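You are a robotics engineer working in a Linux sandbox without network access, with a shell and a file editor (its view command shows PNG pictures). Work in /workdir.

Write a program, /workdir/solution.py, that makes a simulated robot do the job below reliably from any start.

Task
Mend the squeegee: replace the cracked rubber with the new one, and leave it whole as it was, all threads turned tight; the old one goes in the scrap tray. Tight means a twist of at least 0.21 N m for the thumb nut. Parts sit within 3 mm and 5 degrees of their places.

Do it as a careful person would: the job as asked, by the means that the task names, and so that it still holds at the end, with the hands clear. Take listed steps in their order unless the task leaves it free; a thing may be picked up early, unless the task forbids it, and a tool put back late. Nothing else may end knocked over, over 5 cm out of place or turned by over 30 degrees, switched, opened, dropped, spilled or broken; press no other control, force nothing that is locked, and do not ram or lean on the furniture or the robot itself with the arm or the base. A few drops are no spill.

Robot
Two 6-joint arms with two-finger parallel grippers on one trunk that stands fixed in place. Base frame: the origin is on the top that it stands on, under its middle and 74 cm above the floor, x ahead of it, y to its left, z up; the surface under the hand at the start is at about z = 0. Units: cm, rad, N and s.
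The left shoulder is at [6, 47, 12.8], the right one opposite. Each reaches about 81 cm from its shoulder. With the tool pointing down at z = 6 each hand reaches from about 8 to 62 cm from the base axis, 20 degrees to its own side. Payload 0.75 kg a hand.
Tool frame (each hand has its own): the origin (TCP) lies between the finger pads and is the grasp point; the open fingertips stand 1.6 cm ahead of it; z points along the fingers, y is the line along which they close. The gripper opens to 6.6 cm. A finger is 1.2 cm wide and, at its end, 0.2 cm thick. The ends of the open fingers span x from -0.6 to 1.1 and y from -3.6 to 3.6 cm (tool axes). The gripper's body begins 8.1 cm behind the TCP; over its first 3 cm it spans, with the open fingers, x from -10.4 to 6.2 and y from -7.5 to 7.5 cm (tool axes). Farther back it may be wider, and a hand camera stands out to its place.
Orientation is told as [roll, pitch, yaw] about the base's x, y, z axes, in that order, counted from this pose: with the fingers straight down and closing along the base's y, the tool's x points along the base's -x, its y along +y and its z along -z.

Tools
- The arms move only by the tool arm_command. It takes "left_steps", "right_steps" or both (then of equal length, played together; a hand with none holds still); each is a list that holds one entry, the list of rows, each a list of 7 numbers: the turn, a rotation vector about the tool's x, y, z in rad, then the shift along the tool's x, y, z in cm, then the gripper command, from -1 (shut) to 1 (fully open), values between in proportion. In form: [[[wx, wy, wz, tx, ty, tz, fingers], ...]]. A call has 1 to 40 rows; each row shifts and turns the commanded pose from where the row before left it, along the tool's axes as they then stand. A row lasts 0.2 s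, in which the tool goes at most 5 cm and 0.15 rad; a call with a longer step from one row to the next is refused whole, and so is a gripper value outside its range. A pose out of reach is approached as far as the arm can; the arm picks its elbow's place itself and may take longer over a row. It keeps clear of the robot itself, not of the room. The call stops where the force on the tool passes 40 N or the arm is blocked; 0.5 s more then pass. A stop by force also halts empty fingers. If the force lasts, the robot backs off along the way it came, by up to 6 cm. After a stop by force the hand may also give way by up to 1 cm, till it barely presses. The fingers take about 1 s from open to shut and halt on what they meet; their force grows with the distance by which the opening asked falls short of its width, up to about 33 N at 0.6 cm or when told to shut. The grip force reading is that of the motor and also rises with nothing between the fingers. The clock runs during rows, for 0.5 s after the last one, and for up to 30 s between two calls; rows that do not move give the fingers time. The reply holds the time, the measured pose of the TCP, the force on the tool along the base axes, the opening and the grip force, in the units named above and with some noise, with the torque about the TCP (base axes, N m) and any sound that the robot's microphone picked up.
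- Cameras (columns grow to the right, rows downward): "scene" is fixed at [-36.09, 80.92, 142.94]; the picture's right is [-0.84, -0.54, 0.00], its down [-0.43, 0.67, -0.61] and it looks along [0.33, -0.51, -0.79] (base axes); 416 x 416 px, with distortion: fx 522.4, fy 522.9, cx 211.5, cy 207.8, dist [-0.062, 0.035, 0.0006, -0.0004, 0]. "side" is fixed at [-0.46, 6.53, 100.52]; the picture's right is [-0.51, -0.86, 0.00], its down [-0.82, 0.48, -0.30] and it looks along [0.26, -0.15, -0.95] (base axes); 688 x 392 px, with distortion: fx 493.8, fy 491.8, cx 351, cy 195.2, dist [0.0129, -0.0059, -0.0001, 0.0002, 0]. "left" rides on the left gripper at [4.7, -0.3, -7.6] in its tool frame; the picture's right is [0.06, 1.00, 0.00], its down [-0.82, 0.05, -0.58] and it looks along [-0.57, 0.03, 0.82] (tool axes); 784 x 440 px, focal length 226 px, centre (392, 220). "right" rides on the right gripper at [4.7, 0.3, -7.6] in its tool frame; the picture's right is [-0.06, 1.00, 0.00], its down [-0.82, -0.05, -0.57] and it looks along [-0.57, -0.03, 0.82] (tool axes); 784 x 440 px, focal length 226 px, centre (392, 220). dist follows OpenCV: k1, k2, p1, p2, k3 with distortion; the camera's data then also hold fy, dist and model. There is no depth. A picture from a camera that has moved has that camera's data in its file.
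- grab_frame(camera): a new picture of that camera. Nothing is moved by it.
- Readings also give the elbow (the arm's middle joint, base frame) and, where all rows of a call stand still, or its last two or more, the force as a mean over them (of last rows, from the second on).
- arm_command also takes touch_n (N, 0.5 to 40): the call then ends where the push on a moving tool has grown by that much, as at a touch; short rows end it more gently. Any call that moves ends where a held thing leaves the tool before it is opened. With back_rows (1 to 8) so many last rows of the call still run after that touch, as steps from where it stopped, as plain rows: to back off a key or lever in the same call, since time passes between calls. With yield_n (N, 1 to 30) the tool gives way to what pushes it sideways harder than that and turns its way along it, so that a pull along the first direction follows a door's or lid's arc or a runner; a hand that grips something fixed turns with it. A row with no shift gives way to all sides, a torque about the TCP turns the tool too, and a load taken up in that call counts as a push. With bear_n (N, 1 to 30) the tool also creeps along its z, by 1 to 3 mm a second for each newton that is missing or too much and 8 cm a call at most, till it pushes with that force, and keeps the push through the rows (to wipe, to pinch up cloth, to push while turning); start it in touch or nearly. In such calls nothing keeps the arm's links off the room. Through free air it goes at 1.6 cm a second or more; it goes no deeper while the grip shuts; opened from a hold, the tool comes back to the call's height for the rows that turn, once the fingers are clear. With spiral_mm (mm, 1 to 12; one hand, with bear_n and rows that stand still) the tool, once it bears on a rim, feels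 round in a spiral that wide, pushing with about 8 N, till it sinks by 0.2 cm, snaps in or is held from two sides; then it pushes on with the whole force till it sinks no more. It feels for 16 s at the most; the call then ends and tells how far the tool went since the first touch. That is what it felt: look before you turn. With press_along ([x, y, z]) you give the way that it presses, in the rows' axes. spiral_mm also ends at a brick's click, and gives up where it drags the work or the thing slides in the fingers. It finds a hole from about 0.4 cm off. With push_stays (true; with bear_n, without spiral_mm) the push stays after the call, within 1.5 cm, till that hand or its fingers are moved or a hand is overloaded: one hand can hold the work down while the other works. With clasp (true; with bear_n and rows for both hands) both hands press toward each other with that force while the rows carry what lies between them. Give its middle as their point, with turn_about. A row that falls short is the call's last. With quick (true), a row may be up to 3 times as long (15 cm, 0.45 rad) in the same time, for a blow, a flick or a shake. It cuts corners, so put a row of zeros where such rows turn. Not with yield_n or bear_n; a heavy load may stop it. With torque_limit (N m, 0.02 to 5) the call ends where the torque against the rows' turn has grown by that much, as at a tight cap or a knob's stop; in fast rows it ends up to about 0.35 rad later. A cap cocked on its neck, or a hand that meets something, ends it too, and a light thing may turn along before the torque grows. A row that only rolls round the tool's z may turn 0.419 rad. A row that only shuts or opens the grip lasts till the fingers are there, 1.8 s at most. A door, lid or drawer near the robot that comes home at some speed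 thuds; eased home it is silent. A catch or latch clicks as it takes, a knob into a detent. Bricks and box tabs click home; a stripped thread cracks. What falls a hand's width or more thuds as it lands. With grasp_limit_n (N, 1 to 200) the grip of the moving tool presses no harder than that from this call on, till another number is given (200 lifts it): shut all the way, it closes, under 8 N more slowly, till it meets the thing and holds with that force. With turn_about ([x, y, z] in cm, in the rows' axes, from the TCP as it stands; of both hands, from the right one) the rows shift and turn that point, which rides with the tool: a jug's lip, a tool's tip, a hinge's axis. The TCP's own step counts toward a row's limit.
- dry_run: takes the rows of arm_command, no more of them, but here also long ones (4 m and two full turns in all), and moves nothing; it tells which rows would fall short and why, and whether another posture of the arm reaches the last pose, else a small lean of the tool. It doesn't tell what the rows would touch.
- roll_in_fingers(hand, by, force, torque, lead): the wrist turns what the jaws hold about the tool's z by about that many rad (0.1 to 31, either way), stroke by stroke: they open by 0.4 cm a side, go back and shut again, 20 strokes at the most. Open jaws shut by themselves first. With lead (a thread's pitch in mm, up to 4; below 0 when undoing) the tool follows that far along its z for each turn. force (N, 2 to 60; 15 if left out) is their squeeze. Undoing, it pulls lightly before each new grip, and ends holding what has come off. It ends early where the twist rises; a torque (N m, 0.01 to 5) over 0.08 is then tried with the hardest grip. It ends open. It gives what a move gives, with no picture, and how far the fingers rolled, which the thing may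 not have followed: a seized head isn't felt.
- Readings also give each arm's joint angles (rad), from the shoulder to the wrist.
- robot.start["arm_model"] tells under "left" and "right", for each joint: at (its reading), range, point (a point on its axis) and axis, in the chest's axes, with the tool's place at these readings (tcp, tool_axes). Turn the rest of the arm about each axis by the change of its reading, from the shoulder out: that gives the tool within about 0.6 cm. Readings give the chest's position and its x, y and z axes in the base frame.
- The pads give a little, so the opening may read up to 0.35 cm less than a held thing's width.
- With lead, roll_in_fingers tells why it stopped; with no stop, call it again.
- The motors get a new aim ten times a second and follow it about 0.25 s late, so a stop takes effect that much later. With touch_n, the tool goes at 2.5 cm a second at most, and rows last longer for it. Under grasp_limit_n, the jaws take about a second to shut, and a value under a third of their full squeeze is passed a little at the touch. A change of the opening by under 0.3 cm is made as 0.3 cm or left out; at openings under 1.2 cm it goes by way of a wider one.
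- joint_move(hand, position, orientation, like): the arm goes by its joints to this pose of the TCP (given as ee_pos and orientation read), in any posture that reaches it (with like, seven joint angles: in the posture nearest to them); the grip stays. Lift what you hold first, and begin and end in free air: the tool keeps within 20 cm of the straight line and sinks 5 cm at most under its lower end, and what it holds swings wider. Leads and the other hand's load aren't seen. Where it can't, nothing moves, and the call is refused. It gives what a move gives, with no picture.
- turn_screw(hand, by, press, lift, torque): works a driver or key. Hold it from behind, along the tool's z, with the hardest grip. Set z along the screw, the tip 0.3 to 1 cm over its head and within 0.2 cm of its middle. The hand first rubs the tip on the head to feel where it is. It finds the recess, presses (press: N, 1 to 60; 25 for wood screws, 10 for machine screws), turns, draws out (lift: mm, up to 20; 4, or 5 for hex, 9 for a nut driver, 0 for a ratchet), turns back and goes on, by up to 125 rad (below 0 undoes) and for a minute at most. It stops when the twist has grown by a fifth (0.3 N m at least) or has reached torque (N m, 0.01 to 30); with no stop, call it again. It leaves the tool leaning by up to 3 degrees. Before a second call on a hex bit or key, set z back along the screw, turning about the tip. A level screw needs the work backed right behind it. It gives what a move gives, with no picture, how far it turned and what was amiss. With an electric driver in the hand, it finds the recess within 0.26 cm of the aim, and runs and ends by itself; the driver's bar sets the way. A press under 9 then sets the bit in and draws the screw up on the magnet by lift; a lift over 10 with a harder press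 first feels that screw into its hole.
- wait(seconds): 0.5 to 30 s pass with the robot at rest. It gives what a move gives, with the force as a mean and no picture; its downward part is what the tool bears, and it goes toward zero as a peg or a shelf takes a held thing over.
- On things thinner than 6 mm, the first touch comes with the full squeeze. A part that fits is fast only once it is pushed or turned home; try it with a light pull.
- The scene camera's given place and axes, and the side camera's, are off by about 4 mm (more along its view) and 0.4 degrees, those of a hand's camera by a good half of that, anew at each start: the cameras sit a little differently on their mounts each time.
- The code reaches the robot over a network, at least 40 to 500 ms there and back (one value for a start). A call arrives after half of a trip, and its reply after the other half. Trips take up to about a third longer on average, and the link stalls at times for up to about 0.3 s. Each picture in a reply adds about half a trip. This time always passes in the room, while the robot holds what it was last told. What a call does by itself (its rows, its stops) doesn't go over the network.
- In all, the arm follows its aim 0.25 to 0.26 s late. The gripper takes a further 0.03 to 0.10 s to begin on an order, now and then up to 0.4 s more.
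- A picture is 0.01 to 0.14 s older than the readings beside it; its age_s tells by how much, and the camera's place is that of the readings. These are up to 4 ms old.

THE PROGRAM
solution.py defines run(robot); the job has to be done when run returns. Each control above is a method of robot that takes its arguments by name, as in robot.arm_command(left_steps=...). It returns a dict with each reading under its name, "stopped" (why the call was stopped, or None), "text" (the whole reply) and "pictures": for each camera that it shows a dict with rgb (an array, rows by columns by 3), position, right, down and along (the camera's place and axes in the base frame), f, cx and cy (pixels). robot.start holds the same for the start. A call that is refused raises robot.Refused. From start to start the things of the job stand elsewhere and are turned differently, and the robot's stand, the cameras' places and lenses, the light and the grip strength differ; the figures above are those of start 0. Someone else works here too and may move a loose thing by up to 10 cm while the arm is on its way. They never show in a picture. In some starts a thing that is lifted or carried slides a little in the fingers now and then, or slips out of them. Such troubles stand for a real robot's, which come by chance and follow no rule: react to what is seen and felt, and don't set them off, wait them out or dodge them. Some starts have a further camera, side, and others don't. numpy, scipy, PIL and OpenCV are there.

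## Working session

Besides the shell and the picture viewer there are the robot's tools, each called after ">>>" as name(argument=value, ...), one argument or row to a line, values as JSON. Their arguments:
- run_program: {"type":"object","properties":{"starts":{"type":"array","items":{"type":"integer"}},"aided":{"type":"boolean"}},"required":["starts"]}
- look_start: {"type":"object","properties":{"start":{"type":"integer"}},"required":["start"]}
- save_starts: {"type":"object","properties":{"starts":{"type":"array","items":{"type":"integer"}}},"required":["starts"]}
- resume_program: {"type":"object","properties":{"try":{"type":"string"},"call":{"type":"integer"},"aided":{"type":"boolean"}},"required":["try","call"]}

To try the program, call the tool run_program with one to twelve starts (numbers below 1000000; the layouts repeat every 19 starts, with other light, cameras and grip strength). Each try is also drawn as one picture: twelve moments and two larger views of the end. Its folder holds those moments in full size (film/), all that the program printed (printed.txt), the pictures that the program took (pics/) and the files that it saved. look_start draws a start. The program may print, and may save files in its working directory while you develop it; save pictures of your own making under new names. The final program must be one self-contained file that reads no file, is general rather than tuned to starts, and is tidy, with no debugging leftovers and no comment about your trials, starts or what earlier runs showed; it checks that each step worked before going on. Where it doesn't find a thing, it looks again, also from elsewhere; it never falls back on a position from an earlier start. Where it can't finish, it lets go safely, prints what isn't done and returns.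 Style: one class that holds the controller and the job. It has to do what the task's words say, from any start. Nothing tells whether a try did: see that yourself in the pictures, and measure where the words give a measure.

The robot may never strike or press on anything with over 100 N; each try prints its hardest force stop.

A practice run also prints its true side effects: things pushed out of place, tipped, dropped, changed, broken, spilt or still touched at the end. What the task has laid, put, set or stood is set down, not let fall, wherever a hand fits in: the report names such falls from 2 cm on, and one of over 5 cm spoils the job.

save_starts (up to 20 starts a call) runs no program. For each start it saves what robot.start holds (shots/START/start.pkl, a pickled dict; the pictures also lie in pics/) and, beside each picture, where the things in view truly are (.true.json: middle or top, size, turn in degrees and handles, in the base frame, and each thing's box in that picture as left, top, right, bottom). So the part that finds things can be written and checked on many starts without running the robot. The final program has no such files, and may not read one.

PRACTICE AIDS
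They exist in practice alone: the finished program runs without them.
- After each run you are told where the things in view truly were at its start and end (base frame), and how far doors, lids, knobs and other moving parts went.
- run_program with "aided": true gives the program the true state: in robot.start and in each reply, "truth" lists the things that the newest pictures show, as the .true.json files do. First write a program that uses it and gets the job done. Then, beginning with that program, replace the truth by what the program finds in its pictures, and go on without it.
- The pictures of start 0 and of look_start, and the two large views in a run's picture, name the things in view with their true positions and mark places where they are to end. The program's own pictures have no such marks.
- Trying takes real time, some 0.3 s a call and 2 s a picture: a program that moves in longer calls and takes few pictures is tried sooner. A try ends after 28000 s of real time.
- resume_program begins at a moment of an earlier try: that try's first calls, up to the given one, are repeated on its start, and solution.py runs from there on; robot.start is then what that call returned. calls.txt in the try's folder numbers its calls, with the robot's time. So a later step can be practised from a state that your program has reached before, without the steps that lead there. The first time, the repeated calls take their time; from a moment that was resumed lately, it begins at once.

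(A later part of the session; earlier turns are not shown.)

```bash
cd /workdir && sed -n 331,600p src/e_job.py
```

```text
    def press(self, arm, depth):
        """Bear down by aiming that far under the tool."""
        goal = self.angles_for(arm, raised(self.where(arm.name), -depth), arm.angles)
        if goal is None:
            raise Trouble(f"the {arm.name} arm can't bear down here")
        change = goal - arm.angles
        self.send(arm, [goal + np.sign(change) * arm.play * (abs(change) > 0.1 * abs(change).max())] * 3)

    def set_gap(self, arm, gap):
        arm.grip = float(np.clip(2 * gap / FULL_GAP - 1, -1, 1))
        self.send(arm, [arm.aim] * 3)

    def open_for(self, arm, name):
        self.set_gap(arm, self.bodies[name].shape.width + 1.1)

    def grips(self, arm, name):
        """Whether the fingers' gap suits a part; one that lay askew may have turned between them."""
        width = SHAPES[name].width
        return (width - 0.6 if self.bodies[name].shape.steady else 0.4) < arm.gap < width + 0.25

    def shut_on(self, arm, name):
        self.set_gap(arm, 0.0)
        self.loosen(self.root(name), 0.15)
        if not self.grips(arm, name):
            raise Trouble(f"the fingers missed the {LABELS[name]}")

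    def let_go(self, arm, name):
        self.send(arm, [arm.angles] * 2)
        self.open_for(arm, name)

    # ------------------------------------------------------------ looking

    def fixed_views(self):
        pictures = [self.robot.grab_frame(camera=camera)["pictures"][camera] for camera in self.fixed_cameras]
        return [make_view(picture, camera_pose(picture)) for picture in pictures]

    def view_from(self, arm):
        """A new picture from a hand; what was known of the arm's error has aged since the last one."""
        picture, own = self.robot.grab_frame(camera=arm.name)["pictures"][arm.name], self.slots[arm.name]
        arm.error[9:] = 0.0
        self.forget(slice(own.start + 9, own.stop), ARM_REST)
        self.doubt[own, own] += np.diag(np.r_[ARM_DRIFT, np.zeros(6)] ** 2)
        self.bodies[arm.name].pose = self.tool_at(arm, arm.angles)
        view = make_view(picture, self.where(arm.name) @ arm.mount)
        mask_fingers(view, arm.mount, arm.gap)
        return view

    def stage(self, arm, root):
        """Copies of a hand, its camera, what it holds, and a part with all that lies on it."""
        bodies = {name: Record(**vars(body)) for name, body in self.bodies.items() if self.root(name) in (root, arm.name)}
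        return {**bodies, "camera": Record(shape=None, pose=arm.mount, parent=arm.name)}

    def match(self, arm, view, root, guess=None):
        """Fit the hand, what it holds, and a part with all that lies on it to a view. Nothing is taken over yet.

        A guess (shape, pose, spread) replaces what was known of the part.
        """
        bodies = self.stage(arm, root)
        parts = [name for name in SHAPES if name in bodies]
        doubt, lens = self.doubt.copy(), np.zeros((6 + 6 * len(parts), len(self.doubt)))
        lens[:6, self.slots[arm.name]] = np.c_[forward(arm.chain, arm.angles + arm.error[:6])[1],
                                               np.r_[bodies[arm.name].pose[:3, :3].T, np.zeros((3, 3))], np.eye(6)]
        expected = {arm.name: bodies[arm.name].pose}
        for i, name in enumerate(parts, 1):
            slot, body = self.slots[name], bodies[name]
            lens[6 * i:6 * i + 6, slot] = np.eye(6)
            if name == root and guess is not None:
                body.shape, body.pose, body.spread = guess
            elif body.parent == "handle":
                body.pose = raised(SEATS[name], (body.pose[2, 3] - CLAMP_TOP) * (name in NUTS))
            expected[name] = body.rest if body.parent == arm.name else body.pose
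            if name == root and guess is None:
                doubt[slot, slot] += np.diag((0.05 * body.spread) ** 2)
            else:
                doubt[slot, :], doubt[:, slot] = 0.0, 0.0
                doubt[slot, slot] = np.diag(body.spread ** 2)
        fit = fit_scene(view, bodies, expected, lens @ doubt @ lens.T)
        if fit:
            fit.lens, fit.parts, fit.before = lens, parts, doubt
        return fit

    def accept(self, arm, fit):
        """Take a fit over: a Kalman update of both arms' errors and of the parts' poses."""
        prior = fit.lens @ fit.before @ fit.lens.T
        gain = np.linalg.solve(prior, fit.lens @ fit.before).T
        change, doubt = gain @ fit.steps, fit.before - gain @ (prior - fit.doubt) @ gain.T
        self.doubt = (doubt + doubt.T) / 2
        for name, each in self.arms.items():
            each.error += change[self.slots[name]]
            each.shoulder = each.chain.points[1] + each.error[6:9]
            self.bodies[name].pose = self.tool_at(each, each.angles)
        arm.error[9:] += untwist(inverse(self.where(arm.name)) @ fit.bodies[arm.name].pose)
        for name in SHAPES:
            self.bodies[name].pose = self.bodies[name].pose @ twist(change[self.slots[name]])
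        for name in [arm.name] + fit.parts:
            self.bodies[name] = fit.bodies[name]

    def shows(self, arm, *names, root=None):
        """Correct, from a new picture, parts that should be nearly where they are thought to be. Tells if they are."""
        fit = self.match(arm, self.view_from(arm), root or self.root(names[0]))
        if min(agreement(fit, name) for name in names) < AGREED:
            return False
        self.accept(arm, fit)
        return True

    def track(self, arm, *names, root=None):
        if not self.shows(arm, *names, root=root):
            raise Trouble(f"the {LABELS[names[0]]} doesn't show where it should be")

    def patches(self, name):
        """What a part looks like from above, as patches for `search`."""
        if name != "handle":
            return [(SHAPES[name].paint, SHAPES[name].top, *SHAPES[name].box)]
        rubbers = [SHAPES[rubber].paint for rubber in ("old", "new") if self.on(rubber) == "handle"]
        ends, edge = (-LENGTH / 2, LENGTH / 2), STRIP_WIDTH / 2
        return ([("brown", 2.0, *ends, edge if rubbers else PLATE_FRONT, RIDGE_BACK)]
                + [(paint, 1.8, *ends, RUBBER_FRONT, -edge if self.on("strip") == "handle" else edge) for paint in rubbers])

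    def locate(self, view, name, allowed, lift=0.0):
        """Where in the allowed cells a part shows best if it lies that far above the top, and how well."""
        if not allowed.any():
            return None, 0.0
        others = [carry(self.where(other), SHAPES[other].edges["point"]) for other in SHAPES if self.on(other) in HANDS]
        others += [carry(self.where(twin), SHAPES[twin].edges["point"] * (2, 2, 1)) for twin in NUTS
                   if name in NUTS and twin != name and twin not in self.missing]
        view = blanked(view, others + ([] if self.board is None else [carry(self.board, board_rim(1.0))]))
        if name == "strip":
            return search_holes(view, STRIP_THICK + lift, allowed)
        return search(view, [(paint, height + lift, *box) for paint, height, *box in self.patches(name)], allowed)

    def around(self, name):
        return np.linalg.norm(CELLS - self.where(name)[:2, 3], axis=-1) < 14

    def guesses(self, view, name, lift):
        """The forms and poses that a part may have near its last place, going by its colours; the least changed come first."""
        known = self.where(name)
        guess, score = self.locate(view, name, self.around(name), lift)
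        if score < 0.15:
            return []
        forms = [form for form in FORMS[name] if form.steady or lift]
        if name in NUTS:
            return [(form, flat(*guess[:2, 3], lift, yaw_of(known) + turn)) for form in forms for turn in ([0] if form.round else TURNS)]
        ways = [guess @ flat(0, 0, lift), guess @ flat(0, sum(self.footprint(name)[2:]), lift, np.pi)]
        ways.sort(key=lambda way: abs(wrap(yaw_of(way) - yaw_of(known))))
        return [(form, way) for form in forms for way in ways[:1 if name in ("tray", "strip") else 2]]

    def fits_askew(self, arm, view, name):
        """The best fit, if there is a good one, of a fallen part that lies on or against something else."""
        guesses = [(*guess, ASKEW) for lift in (0.3, 1.5, 2.7, 3.9) for guess in self.guesses(view, name, lift)]
        if name == "strip":  # wedged in the groove it mirrors the ridge, and its holes hardly show
            guesses += [(form, self.where("handle") @ flat(x, GROOVE_Y, PLATE_TOP), WEDGED) for form in FORMS[name][1:] for x in range(-6, 7, 2)]
        best = max((self.match(arm, view, name, guess) for guess in guesses), key=lambda fit: support(fit, name), default=None)
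        if agreement(best, name) < 0.55 or name == "strip" and support(best, name) < 6:
            return []
        body = best.bodies[name]
        return [self.match(arm, view, name, (*levelled(SHAPES[name], body.pose @ body.shape.lie), body.spread))]

    def fits_on_edge(self, arm, view):
        """The good fits of the strip standing on the top or on a rubber, going by the gleam of its upper flank."""
        for lift in (0.0, SEATS["strip"][2, 3]):
            line, score = search(view, [("gleam", lift + STRIP_WIDTH, *ON_EDGE.box)], self.around("strip"))
            borne, blocked = (self.in_others("strip", carry(line, [(0, 0, lift + z)])) for z in (-0.3, 0.3))
            if score > 0.2 and (borne or not lift) and not blocked:
                fits = [self.match(arm, view, "strip", (ON_EDGE, line @ flat(x, 0, lift), LYING)) for x in (0, -1.2, 1.2)]
                return [fit for fit in fits if agreement(fit, "strip") > 0.8]
        return []

    def sight(self, arm, name):
        """Find a loose part in a new picture, even if it lies some way off or, after a fall, on something else."""
        view = self.view_from(arm)
        fits = [self.match(arm, view, name)]
        fits += [self.match(arm, view, name, (*guess, LYING)) for guess in self.guesses(view, name, 0.0)]
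        if name in self.fallen and max(agreement(fit, name) for fit in fits) < 0.85:
            fits += self.fits_askew(arm, view, name)
            if name == "strip" and max(agreement(fit, name) for fit in fits) < AGREED:
                fits += self.fits_on_edge(arm, view)
        fit = fits[np.argmax([support(fit, name) * (1 - 0.03 * min(rank, 3)) for rank, fit in enumerate(fits)])]
        if agreement(fit, name) < AGREED:
            return False
        self.accept(arm, fit)
        arm.knows.add(name)
        return True

    def survey(self):
        """Clear the fixed cameras' view, and find the leaflet, which the hands must not touch."""
        for arm in self.arms.values():
            self.park(arm)
        views = self.fixed_views()
        board, score = search_board(views)
        if score > 0.35:
            self.board = board
        return views

    def overviews(self, places):
        """Ever more laborious sets of views of the top, at last from high over each of these places."""
        yield self.fixed_views()
        yield self.survey()
        for place in places:
            arm = min(self.arms.values(), key=lambda arm: np.linalg.norm(place - arm.shoulder[:2]))
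            self.travel(arm, downward((*place, LOOKOUT_HEIGHT), self.bearing(arm, *place)))
            yield [self.view_from(arm)]

    def leads(self, name):
        """Places where a part may lie: twice where it was last, then where it shows in ever new views."""
        last = [self.where(name)] * (name in self.seen)
        yield from 2 * last
        for views in self.overviews([pose[:2, 3] for pose in last] + LOOKOUTS):
            found = [self.locate(view, name, WORKSPACE & in_range(view)) for view in views]
            guess, score = max(found, key=lambda result: result[1])
            if score > 0.35:
                yield guess

    def hover(self, arm, name, yaw):
        """Go to where the camera overlooks a part; a nut is seen from nearer and more aslant."""
        box = self.footprint(name)
        middle = carry(self.where(name), (0, (box[2] + box[3]) / 2, 0))
        height, back = (TRAVEL_HEIGHT, 5.0) if name in NUTS else (HOVER_HEIGHT, 1.5)
        self.travel(arm, downward((*middle[:2], height), yaw) @ frame((back, 0, 0)))

    def vantage(self, name, skew=0.0):
        """The arm and heading that overlook a part most easily, across its length or skewed from that."""
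        pose = self.where(name)
        return max(((arm, yaw_of(pose) + skew + turn) for arm in self.arms.values() for turn in (np.pi / 2, -np.pi / 2)),
                   key=lambda way: self.ease(way[0], *pose[:2, 3], HOVER_HEIGHT, way[1]))

    def find(self, name):
        """Follow the leads till a part is sighted, after each vain look from another side."""
        last = self.where(name)
        for guess in self.leads(name):
            self.assume(name, None, guess)
            self.loosen(name, 1.5)
            arm, yaw = self.vantage(name, 1.4 * self.vain_looks)
            self.set_gap(arm, FULL_GAP)
            self.hover(arm, name, yaw)
            if self.sight(arm, name):
                self.missing.remove(name)
                self.seen.add(name)
                self.vain_looks = 0
                return self.settle(name)
            self.vain_looks += 1
        self.assume(name, None, last)
        raise Trouble(f"the {LABELS[name]} can't be found")

    def settle(self, name):
        """Note a part that has fallen onto its own seat, or the cracked rubber that has fallen into the tray, as lying there."""
        if name not in self.fallen or self.tipped(name):
            return
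        ends = np.array([(0, 0, 0)] if name in NUTS else [(x, 0, 0) for x in (-LENGTH / 2, LENGTH / 2)])
        off = abs(carry(inverse(self.where("handle") @ SEATS[name]) @ self.where(name), ends) - ends).max(0)
        in_tray = carry(inverse(self.where("tray")) @ self.where(name), SHAPES[name].edges["point"])
        if (off < (0.6, 0.6, 1.2 if name in NUTS else 0.35)).all():
            self.assume(name, "handle", raised(SEATS[name], off[2] * (name in NUTS)))
            self.fallen.remove(name)
        elif name == "old" and box_distance(in_tray, SHAPES["tray"].box).max() < 0 and in_tray[:, 2].max() < TRAY_HEIGHT:
            self.hand_over(name, "tray")
            self.fallen.remove(name)

    def miss_part(self, name):
        self.missing.append(name)
        for arm in self.arms.values():
            arm.knows.discard(name)
        raise Trouble(f"the {LABELS[name]} isn't where it was")
```

```bash
cd /workdir && cat src/f_job.py
```

```text
    # ------------------------------------------------------------ planning

    def grip_pose(self, name, yaw):
        """The tool's pose for gripping a part in its middle, with a heading as near to `yaw` as it allows."""
        part, form = self.where(name), self.bodies[name].shape
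        turn, tips = yaw - yaw_of(part), form.tips + 0.7 * abs(part[2, 1])  # if it leans, one finger stands lower
        return part @ downward((0, 0, TIP + tips), turn if form.round else turn - wrap(turn, np.pi))

    def goals(self, name):
        """The poses in which a part may end."""
        if name == "old":
            return [self.where("tray") @ flat(0, 0, TRAY_FLOOR, turn) for turn in (0, np.pi)]
        return [self.where("handle") @ SEATS[name] @ flat(yaw=turn) for turn in (TURNS if name in NUTS else [0])]

    def strain(self, arm, tool):
        """A cost for working near the limits of an arm's reach."""
        return shortfall(self.ease_at(arm, tool), EASY, 0.3)

    def effort(self, arm, tool):
        """A small cost that prefers, of equally easy ways, the one nearest to where a hand is."""
        roll = wrap(self.bearing(arm, *tool[:2, 3]) - heading(tool))
        return 0.01 * np.linalg.norm(tool[:2, 3] - self.where(arm.name)[:2, 3]) + 0.1 * abs(roll - arm.side * arm.angles[5])

    def in_others(self, name, points):
        """Whether any of these points lie within another part than this one."""
        return any(in_solid(self.bodies[other].shape, carry(inverse(self.where(other)), points)).any() for other in SHAPES if other != name)

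    def hindrance(self, name, tool):
        """A cost for fingers that would come down on another part or just beside it, and for each like grip that has failed."""
        across = SWEPT + (0, self.bodies[name].shape.width / 2, 0)
        swept = np.r_[across, across * (1, -1, 1)]
        hit, grazed = (self.in_others(name, carry(tool, swept * (spread, 1, 1))) for spread in (1, 2))
        alike = [np.linalg.norm(untwist(inverse(tool) @ failed) * [1, 1, 1, 3, 3, 3]) < 2 for failed in self.failed_grips]
        return max(30 * hit, 8 * grazed) + 6 * sum(alike)

    def plan(self, name, goals):
        """The easiest way to take a part, and whether that grip gets it to a goal without setting it down."""
        part, ways = self.where(name), []
        form = self.bodies[name].shape
        turns, shifts = TURNS if form.round else (0, np.pi), [0] if name in NUTS else (0, -3, 3, -6, 6, -7.5, 7.5)
        flank = form.edges["point"][:, 2].max() if abs(form.tipped) > 40 else form.top
        lifts = np.arange(0, flank - form.tips - 0.3, 0.25)
        for arm, turn, shift, lift in product(self.arms.values(), turns, shifts, lifts):
            tool = self.grip_pose(name, yaw_of(part) + turn) @ frame((shift, 0, -lift))
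            start = self.strain(arm, tool) + self.effort(arm, tool) + self.hindrance(name, tool) + abs(shift) + 10 * lift
            end = min((self.strain(arm, goal @ inverse(part) @ tool) for goal in goals), default=0.0)
            ways.append(Record(arm=arm, tool=tool, start=start, end=end + abs(shift) * bool(goals)))
        by_halves = min(way.end for way in ways) + 8
        way = min(ways, key=lambda way: way.start + min(way.end, by_halves))
        return way, way.end < by_halves

    def room_map(self):
        """For each cell of the top: its distance from the known things and from any others that show."""
        cells = np.dstack([CELLS, np.zeros(CELLS.shape[:2])])
        gaps = [box_distance(carry(inverse(self.where(name)), cells), self.footprint(name)) - 10 * (name in self.missing)
                for name in SHAPES if self.on(name) is None and name in self.seen]
        gaps += [np.linalg.norm(CELLS - (x, y), axis=-1) - radius for x, y, radius in POSTS]
        if self.board is not None:
            gaps.append(box_distance(carry(inverse(self.board), cells), (-BOARD_WIDTH / 2, BOARD_WIDTH / 2, 0, BOARD_DEPTH)) - 4.0)
        room = np.min(gaps, axis=0)
        strange = np.any([not_bare(view) for view in self.fixed_views()], axis=0) & (room > 4)
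        strange = cv2.morphologyEx(strange.astype(np.uint8), cv2.MORPH_OPEN, np.ones((4, 4), np.uint8))
        return np.minimum(room, cv2.distanceTransform(1 - strange, cv2.DIST_L2, 5) * CELL).astype(np.float32)

    def free_spot(self, arm, name, goals):
        """A free place on the top for the held part, from which it can be taken on to one of the goals."""
        room, part, tool = self.room_map(), self.where(name), self.where(arm.name)
        turn, best, (x, y) = heading(tool) - yaw_of(part), (np.inf, None), CELLS[::2, ::2].transpose(2, 0, 1)
        half = int(LENGTH / 2 / CELL) + 1
        around = np.stack(np.meshgrid(*[np.arange(-half, half + 1) * CELL] * 2, [0.0], indexing="ij"), -1)[:, :, 0]
        ends = [(max(self.ease(other, *carry(goal, (0, 0, TIP)), yaw_of(goal) + flip) for goal in goals), other, flip)
                for other in self.arms.values() for flip in (0, np.pi) if goals] or [(EASY, arm, turn)]
        onward = [(other, flip) for end, other, flip in ends if end >= min(max(end[0] for end in ends), ENOUGH)]
        shared = np.max([np.hypot(x - each.shoulder[0], y - each.shoulder[1]) for each in self.arms.values()], axis=0) < ARM_SPAN + 2
        general = 0.1 * np.hypot(x - part[0, 3], y - part[1, 3]) + np.maximum(12 - x, 0) + 1.5 * shared
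        for change in np.arange(-12, 12) * np.pi / 12:
            yaw = yaw_of(part) + change
            covered = (box_distance(carry(flat(yaw=-yaw), around), SHAPES[name].box) < 0.1).astype(np.uint8)
            dx, dy, _ = carry(flat(yaw=change), tool[:3, 3] - part[:3, 3])
            ease = np.minimum(self.ease(arm, x + dx, y + dy, TIP, yaw + turn),
                              np.max([self.ease(other, x, y, TIP, yaw + flip) for other, flip in onward], axis=0))
            cost = general + 0.5 * abs(change) + shortfall(cv2.erode(room, covered)[::2, ::2], 4.0, 1.5) + shortfall(ease, EASY, 1.2) / 2
            cell = np.unravel_index(cost.argmin(), cost.shape)
            best = min(best, (cost[cell], flat(x[cell], y[cell], yaw=yaw)), key=lambda spot: spot[0])
        return best[1]

    def tipping_spot(self, arm):
        """A free place on the top for a nut, with room for the hand to lean both ways across the arm."""
        (x, y), here = CELLS[::2, ::2].transpose(2, 0, 1), self.where(arm.name)
        yaw = self.bearing(arm, x, y) + np.pi / 2
        steps = np.arange(-15, 19, 3.0)[:, None, None]
        xs, ys = x + steps * np.cos(yaw), y + steps * np.sin(yaw)
        room = sample(self.room_map(), np.stack([ys - CELLS[0, 0, 1], xs - CELLS[0, 0, 0]], -1) / CELL).min(0)
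        cost = (shortfall(room, 8.0, 5.0) + shortfall(self.ease(arm, xs, ys, TIP, yaw).min(0), 2 * EASY, 1.2)
                + 0.1 * np.hypot(x - here[0, 3], y - here[1, 3]) + np.maximum(12 - xs.min(0), 0))
        cell = np.unravel_index(cost.argmin(), cost.shape)
        return flat(x[cell], y[cell], yaw=yaw[cell])

    # ------------------------------------------------------------ taking and putting

    def overlook(self, arm, name, yaw):
        """Look at a part from above; if it has been moved, the plan has to be made anew."""
        root, before, tipped = self.root(name), self.where(name), self.tipped(name)
        self.hover(arm, root, yaw)
        if not self.sight(arm, root):
            self.miss_part(root)
        change = untwist(inverse(before) @ self.where(name))
        turned = abs(change[5]) > 1 and not self.bodies[name].shape.round
        if np.linalg.norm(change[:2]) > 4 or turned or abs(self.tipped(name) - tipped) > 25:
            raise Trouble(f"the {LABELS[root]} has been moved")

    def approach(self, arm, name, yaw, offset=np.eye(4)):
        """Bring the open fingers round a part, with that offset from the plain grip."""
        self.open_for(arm, name)
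        self.overlook(arm, name, yaw)
        self.travel(arm, self.grip_pose(name, yaw) @ offset)
        for height in (3.5, 0.0):
            self.reach(arm, raised(self.grip_pose(name, yaw) @ offset, height), 0.25)
            self.track(arm, name)
        self.reach(arm, self.grip_pose(name, yaw) @ offset, 0.15)
        if self.miss(arm, self.grip_pose(name, yaw) @ offset) > 0.5:
            raise Trouble(f"the fingers don't get round the {LABELS[name]}")

    def push_clear(self, name):
        """Push a fallen bar along its length if the fingers don't fit round it where it lies."""
        if name in NUTS or name not in self.fallen or self.hindrance(name, self.plan(name, [])[0].tool) < 10:
            return

        def axis(*places):
            return carry(self.where(name) @ self.bodies[name].shape.lie, [(x, 0, SHAPES[name].middle - 0.2) for x in places])

        def stroke(sign, yaw):
            return [downward(point + TIP * UP, yaw) for point in axis(-sign * (LENGTH / 2 + 2.0), sign * (PUSH - LENGTH / 2))]

        def cost(arm, sign, yaw):
            later = flat(*(axis(sign * (PUSH + 7.0)) - axis(0.0))[0]) @ self.grip_pose(name, yaw)
            beyond = sign * np.r_[-LENGTH / 2 - np.linspace(0.5, 3.0, 6), LENGTH / 2 + np.linspace(0.5, PUSH, 10)]
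            return (sum(self.strain(arm, tool) for tool in [*stroke(sign, yaw), later])
                    + self.hindrance(name, later) + 40 * self.in_others(name, axis(*beyond)))

        along = yaw_of(self.where(name))
        arm, sign, yaw = min(product(self.arms.values(), (1, -1), (along, along + np.pi)), key=lambda way: cost(*way))
        self.set_gap(arm, FULL_GAP)
        self.overlook(arm, name, yaw)
        start, end = stroke(sign, yaw)
        self.set_gap(arm, 0.0)
        self.travel(arm, start)
        self.reach(arm, raised(start, 3.5), 0.25)
        self.move(arm, start, 0.7)
        self.move(arm, end, 0.7, touching=True)
        self.bodies[name].pose = self.where(name) @ flat(sign * PUSH)
        self.loosen(name, 1.0)
        self.rise(arm)
        self.set_gap(arm, FULL_GAP)
        self.overlook(arm, name, yaw)

    def take(self, arm, name, tool):
        root, yaw = self.root(name), heading(tool)
        self.failed_grips.append(tool)
        self.approach(arm, name, yaw, inverse(self.grip_pose(name, yaw)) @ tool)
        self.shut_on(arm, name)
        self.failed_grips.pop()
        self.hold(arm, name)
        self.move(arm, raised(self.where(arm.name), STUD_TOP + 1.0 - self.where(name)[2, 3]), 0.7)
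        self.loosen(root, 0.3)
        self.check_hold(arm, name)

    def hold(self, arm, name):
        if self.bodies[name].shape.round:
            self.bodies[name].pose = self.bodies[name].pose @ flat(yaw=heading(self.where(arm.name)) - yaw_of(self.where(name)))
        self.hand_over(name, arm.name)
        self.fallen.discard(name)
        if name in ("old", "new") and not self.tipped(name):
            self.bodies[name].shape = rubber(SHAPES[name].paint, min(arm.gap + 0.05, RUBBER_WIDTH))

    def check_hold(self, arm, name):
        if not self.grips(arm, name):
            raise Trouble(f"the {LABELS[name]} has slipped out")
        self.shows(arm, name)

    def tool_for(self, name, pose):
        """The tool's pose that puts the held part at this pose."""
        return pose @ inverse(self.bodies[name].pose)

    def set_down(self, arm, name, pose, parent=None):
        self.travel(arm, self.tool_for(name, pose))
        self.check_hold(arm, name)
        self.reach(arm, self.tool_for(name, raised(pose, 1.2)), 0.3)
        self.move(arm, self.tool_for(name, raised(pose, -0.1)), 0.5, touching=True)
        self.let_go(arm, name)
        lying = flat(*self.where(name)[:2, 3], pose[2, 3], yaw_of(self.where(name)))
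        self.assume(name, parent, inverse(self.where(parent)) @ lying if parent else lying)
        self.seen.add(name)
        self.rise(arm)
        self.check_place(arm, name)

    def check_place(self, arm, name):
        if not (self.bodies[name].shape.steady and self.shows(arm, name)):
            self.lose(name)
            raise Trouble(f"the {LABELS[name]} doesn't lie where it was put")

    def set_aside(self, arm, name, goals=()):
        """Put the held part on a free place; if it is held on edge, lean it so that it comes to lie flat."""
        needs_room = name in NUTS and (self.tipped(name) or self.bodies[name].pose[2, 2] > -0.9)
        spot = self.tipping_spot(arm) if needs_room else self.free_spot(arm, name, goals)
        if arm.gap < 0.65 * SHAPES[name].width:
            spot = spot @ twist(np.array([0, 0, 0.4, -0.5 * np.sign(self.tipped(name)), 0, 0]))
        self.set_down(arm, name, spot)

    def peek(self, arm, name, root, goal):
        """With a part in the hand, look past it at where it is to go."""
        tool, view = self.tool_for(name, raised(goal, STUD_TOP + 2.5 - goal[2, 3])), self.view_from(arm)

        def merit(pose):
            bodies = self.stage(arm, root)
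            bodies[arm.name].pose = pose
            edges = outline(view, bodies)
            along, across = (((edges.owner != name) & (edges.lengthwise == way)).sum() for way in (True, False))
            return min(along, 25) + min(across, 80) - 4 * np.linalg.norm(pose[:2, 3] - tool[:2, 3])

        shifts = [(2.0, 0.0, 0.0)] if name in NUTS else product((4.0, 7.0), (-7.0, -4.0, 4.0, 7.0), [0.0])
        self.travel(arm, max((self.near(arm, tool @ frame(shift)) for shift in shifts), key=merit))
        self.check_hold(arm, name)
        if not self.sight(arm, root):
            self.miss_part(root)

    def easiest_goal(self, arm, name):
        tools = [self.tool_for(name, goal) for goal in self.goals(name)]
        return int(np.argmin([self.strain(arm, tool) + self.effort(arm, tool) for tool in tools]))

    def lay_in_tray(self, arm, name):
        choice = self.easiest_goal(arm, name)
        self.peek(arm, name, "tray", self.goals(name)[choice])
        self.set_down(arm, name, self.goals(name)[choice], "tray")

    def is_under(self, arm, name, height):
        """Look whether the held part has got under that height at its studs."""
        self.loosen("handle", 0.1)
        self.track(arm, name, root="handle")
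        holes = [(0, 0, 0)] if name in NUTS else [(x, 0, 0) for x in (-STUD_X, STUD_X)]
        return carry(inverse(self.where("handle")) @ self.where(name), holes)[:, 2].max() < height

    def sinks(self, arm, name, at):
        """Lower the held part over the studs; if it lands on their tops, feel round for its holes."""
        for height in (STUD_TOP - 0.55, STUD_TOP - 0.9):
            self.move(arm, at(height), 0.25, touching=True)
            if not self.is_under(arm, name, height + 0.3):
                before = self.where(arm.name)
                self.play_rows(arm, [np.zeros(6)] * 3, arm.aim, bear_n=4, spiral_mm=4)
                dragged = (self.where(arm.name) - before)[:2, 3]
                if np.linalg.norm(dragged) > 0.4:
                    self.bodies["handle"].pose = flat(*dragged) @ self.where("handle")
                self.loosen("handle", 0.3)
                return self.is_under(arm, name, STUD_TOP - 0.6)
        return True

    def slip_on(self, arm, name):
        """Line the held part's holes up with the studs, lower it over them, and let it go on its seat."""
        choice = self.easiest_goal(arm, name)

        def at(height):
            goal = self.goals(name)[choice]
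            return self.tool_for(name, raised(goal, height - goal[2, 3]))

        for _ in range(2):
            self.peek(arm, name, "handle", self.goals(name)[choice])
            self.travel(arm, at(STUD_TOP))
            self.reach(arm, at(STUD_TOP + 0.8), 0.2)
            for _ in range(5):
                self.track(arm, "handle", name)
                if self.miss(arm, at(STUD_TOP + 0.3)) < 0.07:
                    break
                self.reach(arm, at(STUD_TOP + 0.3), 0.06)
            if self.sinks(arm, name, at):
                break
        else:
            raise Trouble(f"the {LABELS[name]} doesn't go over the studs")
        height = THREAD_TOP if name in NUTS else SEATS[name][2, 3]
        self.move(arm, raised(self.where(arm.name), height - 0.05 - self.where(name)[2, 3]), 0.5, touching=True)
        self.let_go(arm, name)
        self.assume(name, "handle", raised(SEATS[name], height - SEATS[name][2, 3]))
        self.loosen("handle", 0.3)
        self.rise(arm)
        self.check_place(arm, name)

    def take_off(self, name):
        self.push_clear(name)
        way, _ = self.plan(name, [])
        self.take(way.arm, name, way.tool)
        self.set_aside(way.arm, name)
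        return way.arm

    def deliver(self, name):
        """Take a part to where it belongs, or half way if no arm reaches both places."""
        place = "tray" if name == "old" else "handle"
        self.push_clear(name)
        way, direct = self.plan(name, self.goals(name))
        while direct and place not in way.arm.knows:
            self.overlook(way.arm, place, self.bearing(way.arm, *self.where(place)[:2, 3]))
            way, direct = self.plan(name, self.goals(name))
        self.take(way.arm, name, way.tool)
        if not direct:
            self.set_aside(way.arm, name, self.goals(name))
        elif name == "old":
            self.lay_in_tray(way.arm, name)
        else:
            self.slip_on(way.arm, name)

    # ------------------------------------------------------------ the thumb nuts

    def turn_over(self, nut):
        """Take a toppled nut to where there is room, and tip it back onto its collar by quarter turns."""
        arm = self.take_off(nut)
        while self.tipped(nut) in (90, 180):
            spot = self.where(nut)
            self.take(arm, nut, self.grip_pose(nut, yaw_of(spot)) @ LEANING)
            held, next_form = self.bodies[nut], toppled(SHAPES[nut], self.tipped(nut) - 90)
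            held.pose = held.rest = held.pose @ held.shape.lie @ inverse(next_form.lie)
            held.shape = next_form
            self.set_down(arm, nut, spot)
        self.overlook(arm, nut, heading(self.where(arm.name)))

    def stroke_range(self, nut):
        """The arm that turns a nut best, and the wrist angles between which its hand is clear of the posts."""
        (x, y, z), ways = self.where(nut)[:3, 3], []
        rolls = np.linspace(-ROLL_RANGE, ROLL_RANGE, 58)
        for arm in self.arms.values():
            bearing = self.bearing(arm, x, y)
            gaps = self.clearance(arm, x, y, z + TIP, bearing - rolls)
            clear = gaps >= min(0.0, np.median(gaps))
            runs = np.split(np.arange(len(rolls)), np.flatnonzero(np.diff(clear)) + 1)
            run = max(runs, key=lambda run: clear[run].sum())
            stretch = np.linalg.norm(np.array([x, y, z + TIP + WRIST]) - arm.shoulder)
            score = min(ARM_SPAN - stretch, EASY) * 2 + np.ptp(rolls[run]) - self.effort(arm, downward((x, y, z), bearing))
            ways.append((score, arm, rolls[run[0]], rolls[run[-1]]))
        return max(ways, key=lambda way: way[0])[1:]

    def heading_for(self, arm, nut, roll):
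        return self.bearing(arm, *self.where(nut)[:2, 3]) - roll - arm.side * arm.error[5]

    def regrip(self, arm, nut, roll):
        """Let the nut go, roll the wrist back to this angle, and centre the fingers on the nut again."""
        self.let_go(arm, nut)
        self.roll_to(arm, roll)
        self.loosen("handle", 0.3)
        self.track(arm, nut, "handle")
        self.reach(arm, self.grip_pose(nut, heading(self.where(arm.name))), 0.13)

    def height_of(self, nut):
        return self.bodies[nut].pose[2, 3]

    def unscrew(self, nut):
        """Turn a nut off its stud and set it aside. Bearing down keeps the handle from turning with it."""
        arm, low, high = self.stroke_range(nut)
        self.approach(arm, nut, self.heading_for(arm, nut, high))
        self.tightenings[nut] = 0
        expected, loose = 0.0, self.height_of(nut) > CLAMP_TOP + 0.1
        for strokes in range(15 + int(60 / (high - low))):
            expected, yaw = max(expected, self.height_of(nut)), yaw_of(self.where("handle"))
            self.shut_on(arm, nut)
            if strokes == 0 and expected > THREAD_TOP - 0.1 and self.comes_off(arm, nut):
                return self.set_aside(arm, nut)
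            self.press(arm, 0.35 if loose else 0.9)
            stuck = self.roll_to(arm, low, torque_limit=0.2) if loose else self.roll_to(arm, high - 0.7, 0.1)
            expected += (high - arm.side * arm.angles[5]) * PITCH / (2 * np.pi)
            if expected > THREAD_TOP + 0.07 and self.comes_off(arm, nut):
                return self.set_aside(arm, nut)
            self.regrip(arm, nut, high)
            loose = not stuck and abs(wrap(yaw_of(self.where("handle")) - yaw)) < 0.2
        raise Trouble(f"the {LABELS[nut]} doesn't come off")

    def comes_off(self, arm, nut):
        """Lift the gripped nut a little; if the handle comes along, go back down."""
        tool, on_stud = self.where(arm.name), self.bodies[nut].pose
        self.hold(arm, nut)
        self.move(arm, raised(tool, 0.8), 0.4, touching=True)
        self.loosen("handle", 0.3)
        fit = self.match(arm, self.view_from(arm), "handle")
        if min(agreement(fit, nut), agreement(fit, "handle")) > AGREED:
            if (inverse(placed(fit.bodies, "handle")) @ placed(fit.bodies, nut))[2, 3] > on_stud[2, 3] + 0.35:
                self.accept(arm, fit)
                self.move(arm, raised(self.where(arm.name), 1.2), 0.5)
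                return True
        self.move(arm, tool, 0.4, touching=True)
        self.assume(nut, "handle", on_stud)
        return False

    def screw_down(self, nut):
        """Run a nut down its stud and turn it tight."""
        arm, low, high = self.stroke_range(nut)
        self.approach(arm, nut, self.heading_for(arm, nut, low))
        seated, first = self.tightenings[nut] > 0, self.height_of(nut) - CLAMP_TOP
        for strokes in range(15 + int(60 / (high - low))):
            left = self.height_of(nut) - CLAMP_TOP
            if left < -0.3:
                self.lose(nut)
                raise Trouble(f"the {LABELS[nut]} is upside down")
            if left > max(0.25, first + 0.3 - strokes * (high - low) * PITCH / (2 * np.pi)):
                self.unscrew(nut)
                raise Trouble(f"the {LABELS[nut]} didn't run down its stud")
            self.shut_on(arm, nut)
            if seated:
                if self.nip_up(arm, high):
                    self.tightenings[nut] += 1
                    self.let_go(arm, nut)
                    self.loosen("handle", 0.5)
                    return self.rise(arm)
                seated = False
            else:
                depth, pace = (0.25, 0.41) if left > 0.2 else (0.45, 0.15)
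                self.press(arm, depth)
                stopped = self.roll_to(arm, high, pace, torque_limit=0.15)
                seated = stopped is not None and left < 0.25
                if not stopped and left > 0.2:
                    arm.drags.append(arm.twist)
            self.regrip(arm, nut, low)
        raise Trouble(f"the {LABELS[nut]} doesn't get tight")

    def nip_up(self, arm, high):
        """Turn on in small steps till the twist, beyond the wrist's own drag, has three times been over the mark."""
        drag, over = np.mean(arm.drags) if arm.drags else 0.15, 0
        self.press(arm, 0.5)
        for _ in range(16):
            if arm.side * arm.aim[5] > high:
                break
            self.send(arm, [arm.aim + np.r_[np.zeros(5), arm.side * 0.05]] * 2)
            over = over + 1 if arm.twist - drag > TIGHT else 0
            if over == 3:
                return True
        return False

    # ------------------------------------------------------------ the whole job

    def inspect(self, root):
        """Have a last look at the squeegee or the tray, and at each part that belongs there."""
        arm, yaw = self.vantage(root)
        self.set_gap(arm, FULL_GAP)
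        self.overlook(arm, root, yaw)
        for name in SHAPES:
            if self.on(name) == root:
                self.track(arm, name)
                if name in NUTS and self.height_of(name) > CLAMP_TOP + 0.15:
                    self.tightenings[name] = 1
                    raise Trouble(f"the {LABELS[name]} stands too high")
        self.unchecked.remove(root)

    def steps_left(self):
        """What remains to be done, in order, as (words, step, part)."""
        steps = []
        if self.on("new") != "handle":
            steps += [("unscrew", self.unscrew, nut) for nut in NUTS if self.on(nut) == "handle"]
            steps += [("take off", self.take_off, "strip")] * (self.on("strip") == "handle")
        steps += [("scrap", self.deliver, "old")] * (self.on("old") != "tray")
        for name in ("new", "strip", *NUTS):
            if self.on(name) != "handle" or self.on("new") != "handle":
                steps.append(("fit", self.deliver, name))
            if name in NUTS and self.tightenings[name] == 0:
                steps.append(("screw down", self.screw_down, name))
        steps += [("tighten again", self.screw_down, nut) for nut in NUTS if self.tightenings[nut] < 2]
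        steps += [("check", self.inspect, root) for root in self.unchecked]
        in_the_way = [name for name in sorted(self.fallen) if self.tipped(name) or steps[0][1:] != (self.deliver, name)]
        return ([("find", self.find, name) for name in self.missing]
                + [("turn over", self.turn_over, nut) for nut in NUTS if self.tipped(nut)]
                + [("pick up", self.take_off, name) for name in in_the_way] + steps)

    def recover(self):
        """After trouble: free the hands, and note what they have dropped."""
        for arm in self.arms.values():
            name = self.held_by(arm)
            if name and self.grips(arm, name):
                self.rise(arm)
                self.set_aside(arm, name)
                continue
            if name:
                self.lose(name)
            if arm.grip == -1:
                self.set_gap(arm, arm.gap + 1.1)
            self.rise(arm)

    def let_down(self):
        """As a last resort: lower what a hand still holds till it rests on whatever is under it, and let it go."""
        for arm in self.arms.values():
            name = self.held_by(arm)
            if name:
                goal = self.angles_for(arm, raised(self.where(arm.name), -self.where(name)[2, 3]), arm.angles)
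                self.send(arm, [arm.angles if goal is None else goal], touch_n=8)
                self.let_go(arm, name)
                self.lose(name)
                self.rise(arm)

    def attempt(self, step, *arguments):
        try:
            step(*arguments)
        except (Trouble, self.robot.Refused) as trouble:
            print(f"Trouble: {trouble}.")
            return False
        return True

    def run(self):
        tried = []
        self.attempt(self.survey)
        while self.steps_left() and tried.count(self.steps_left()[0]) < 10:
            tried.append(self.steps_left()[0])
            if not self.attempt(*tried[-1][1:]) and not any(map(self.attempt, [self.recover] * 3 + [self.let_down])):
                break
        for arm in self.arms.values():
            if not self.held_by(arm):
                self.attempt(self.park, arm)
        left = [f"{words} the {LABELS[name]}" for words, _, name in self.steps_left()]
        print("Not done: " + "; ".join(left) + "." if left else "The squeegee is mended.")


def run(robot):
    Mender(robot).run()
```

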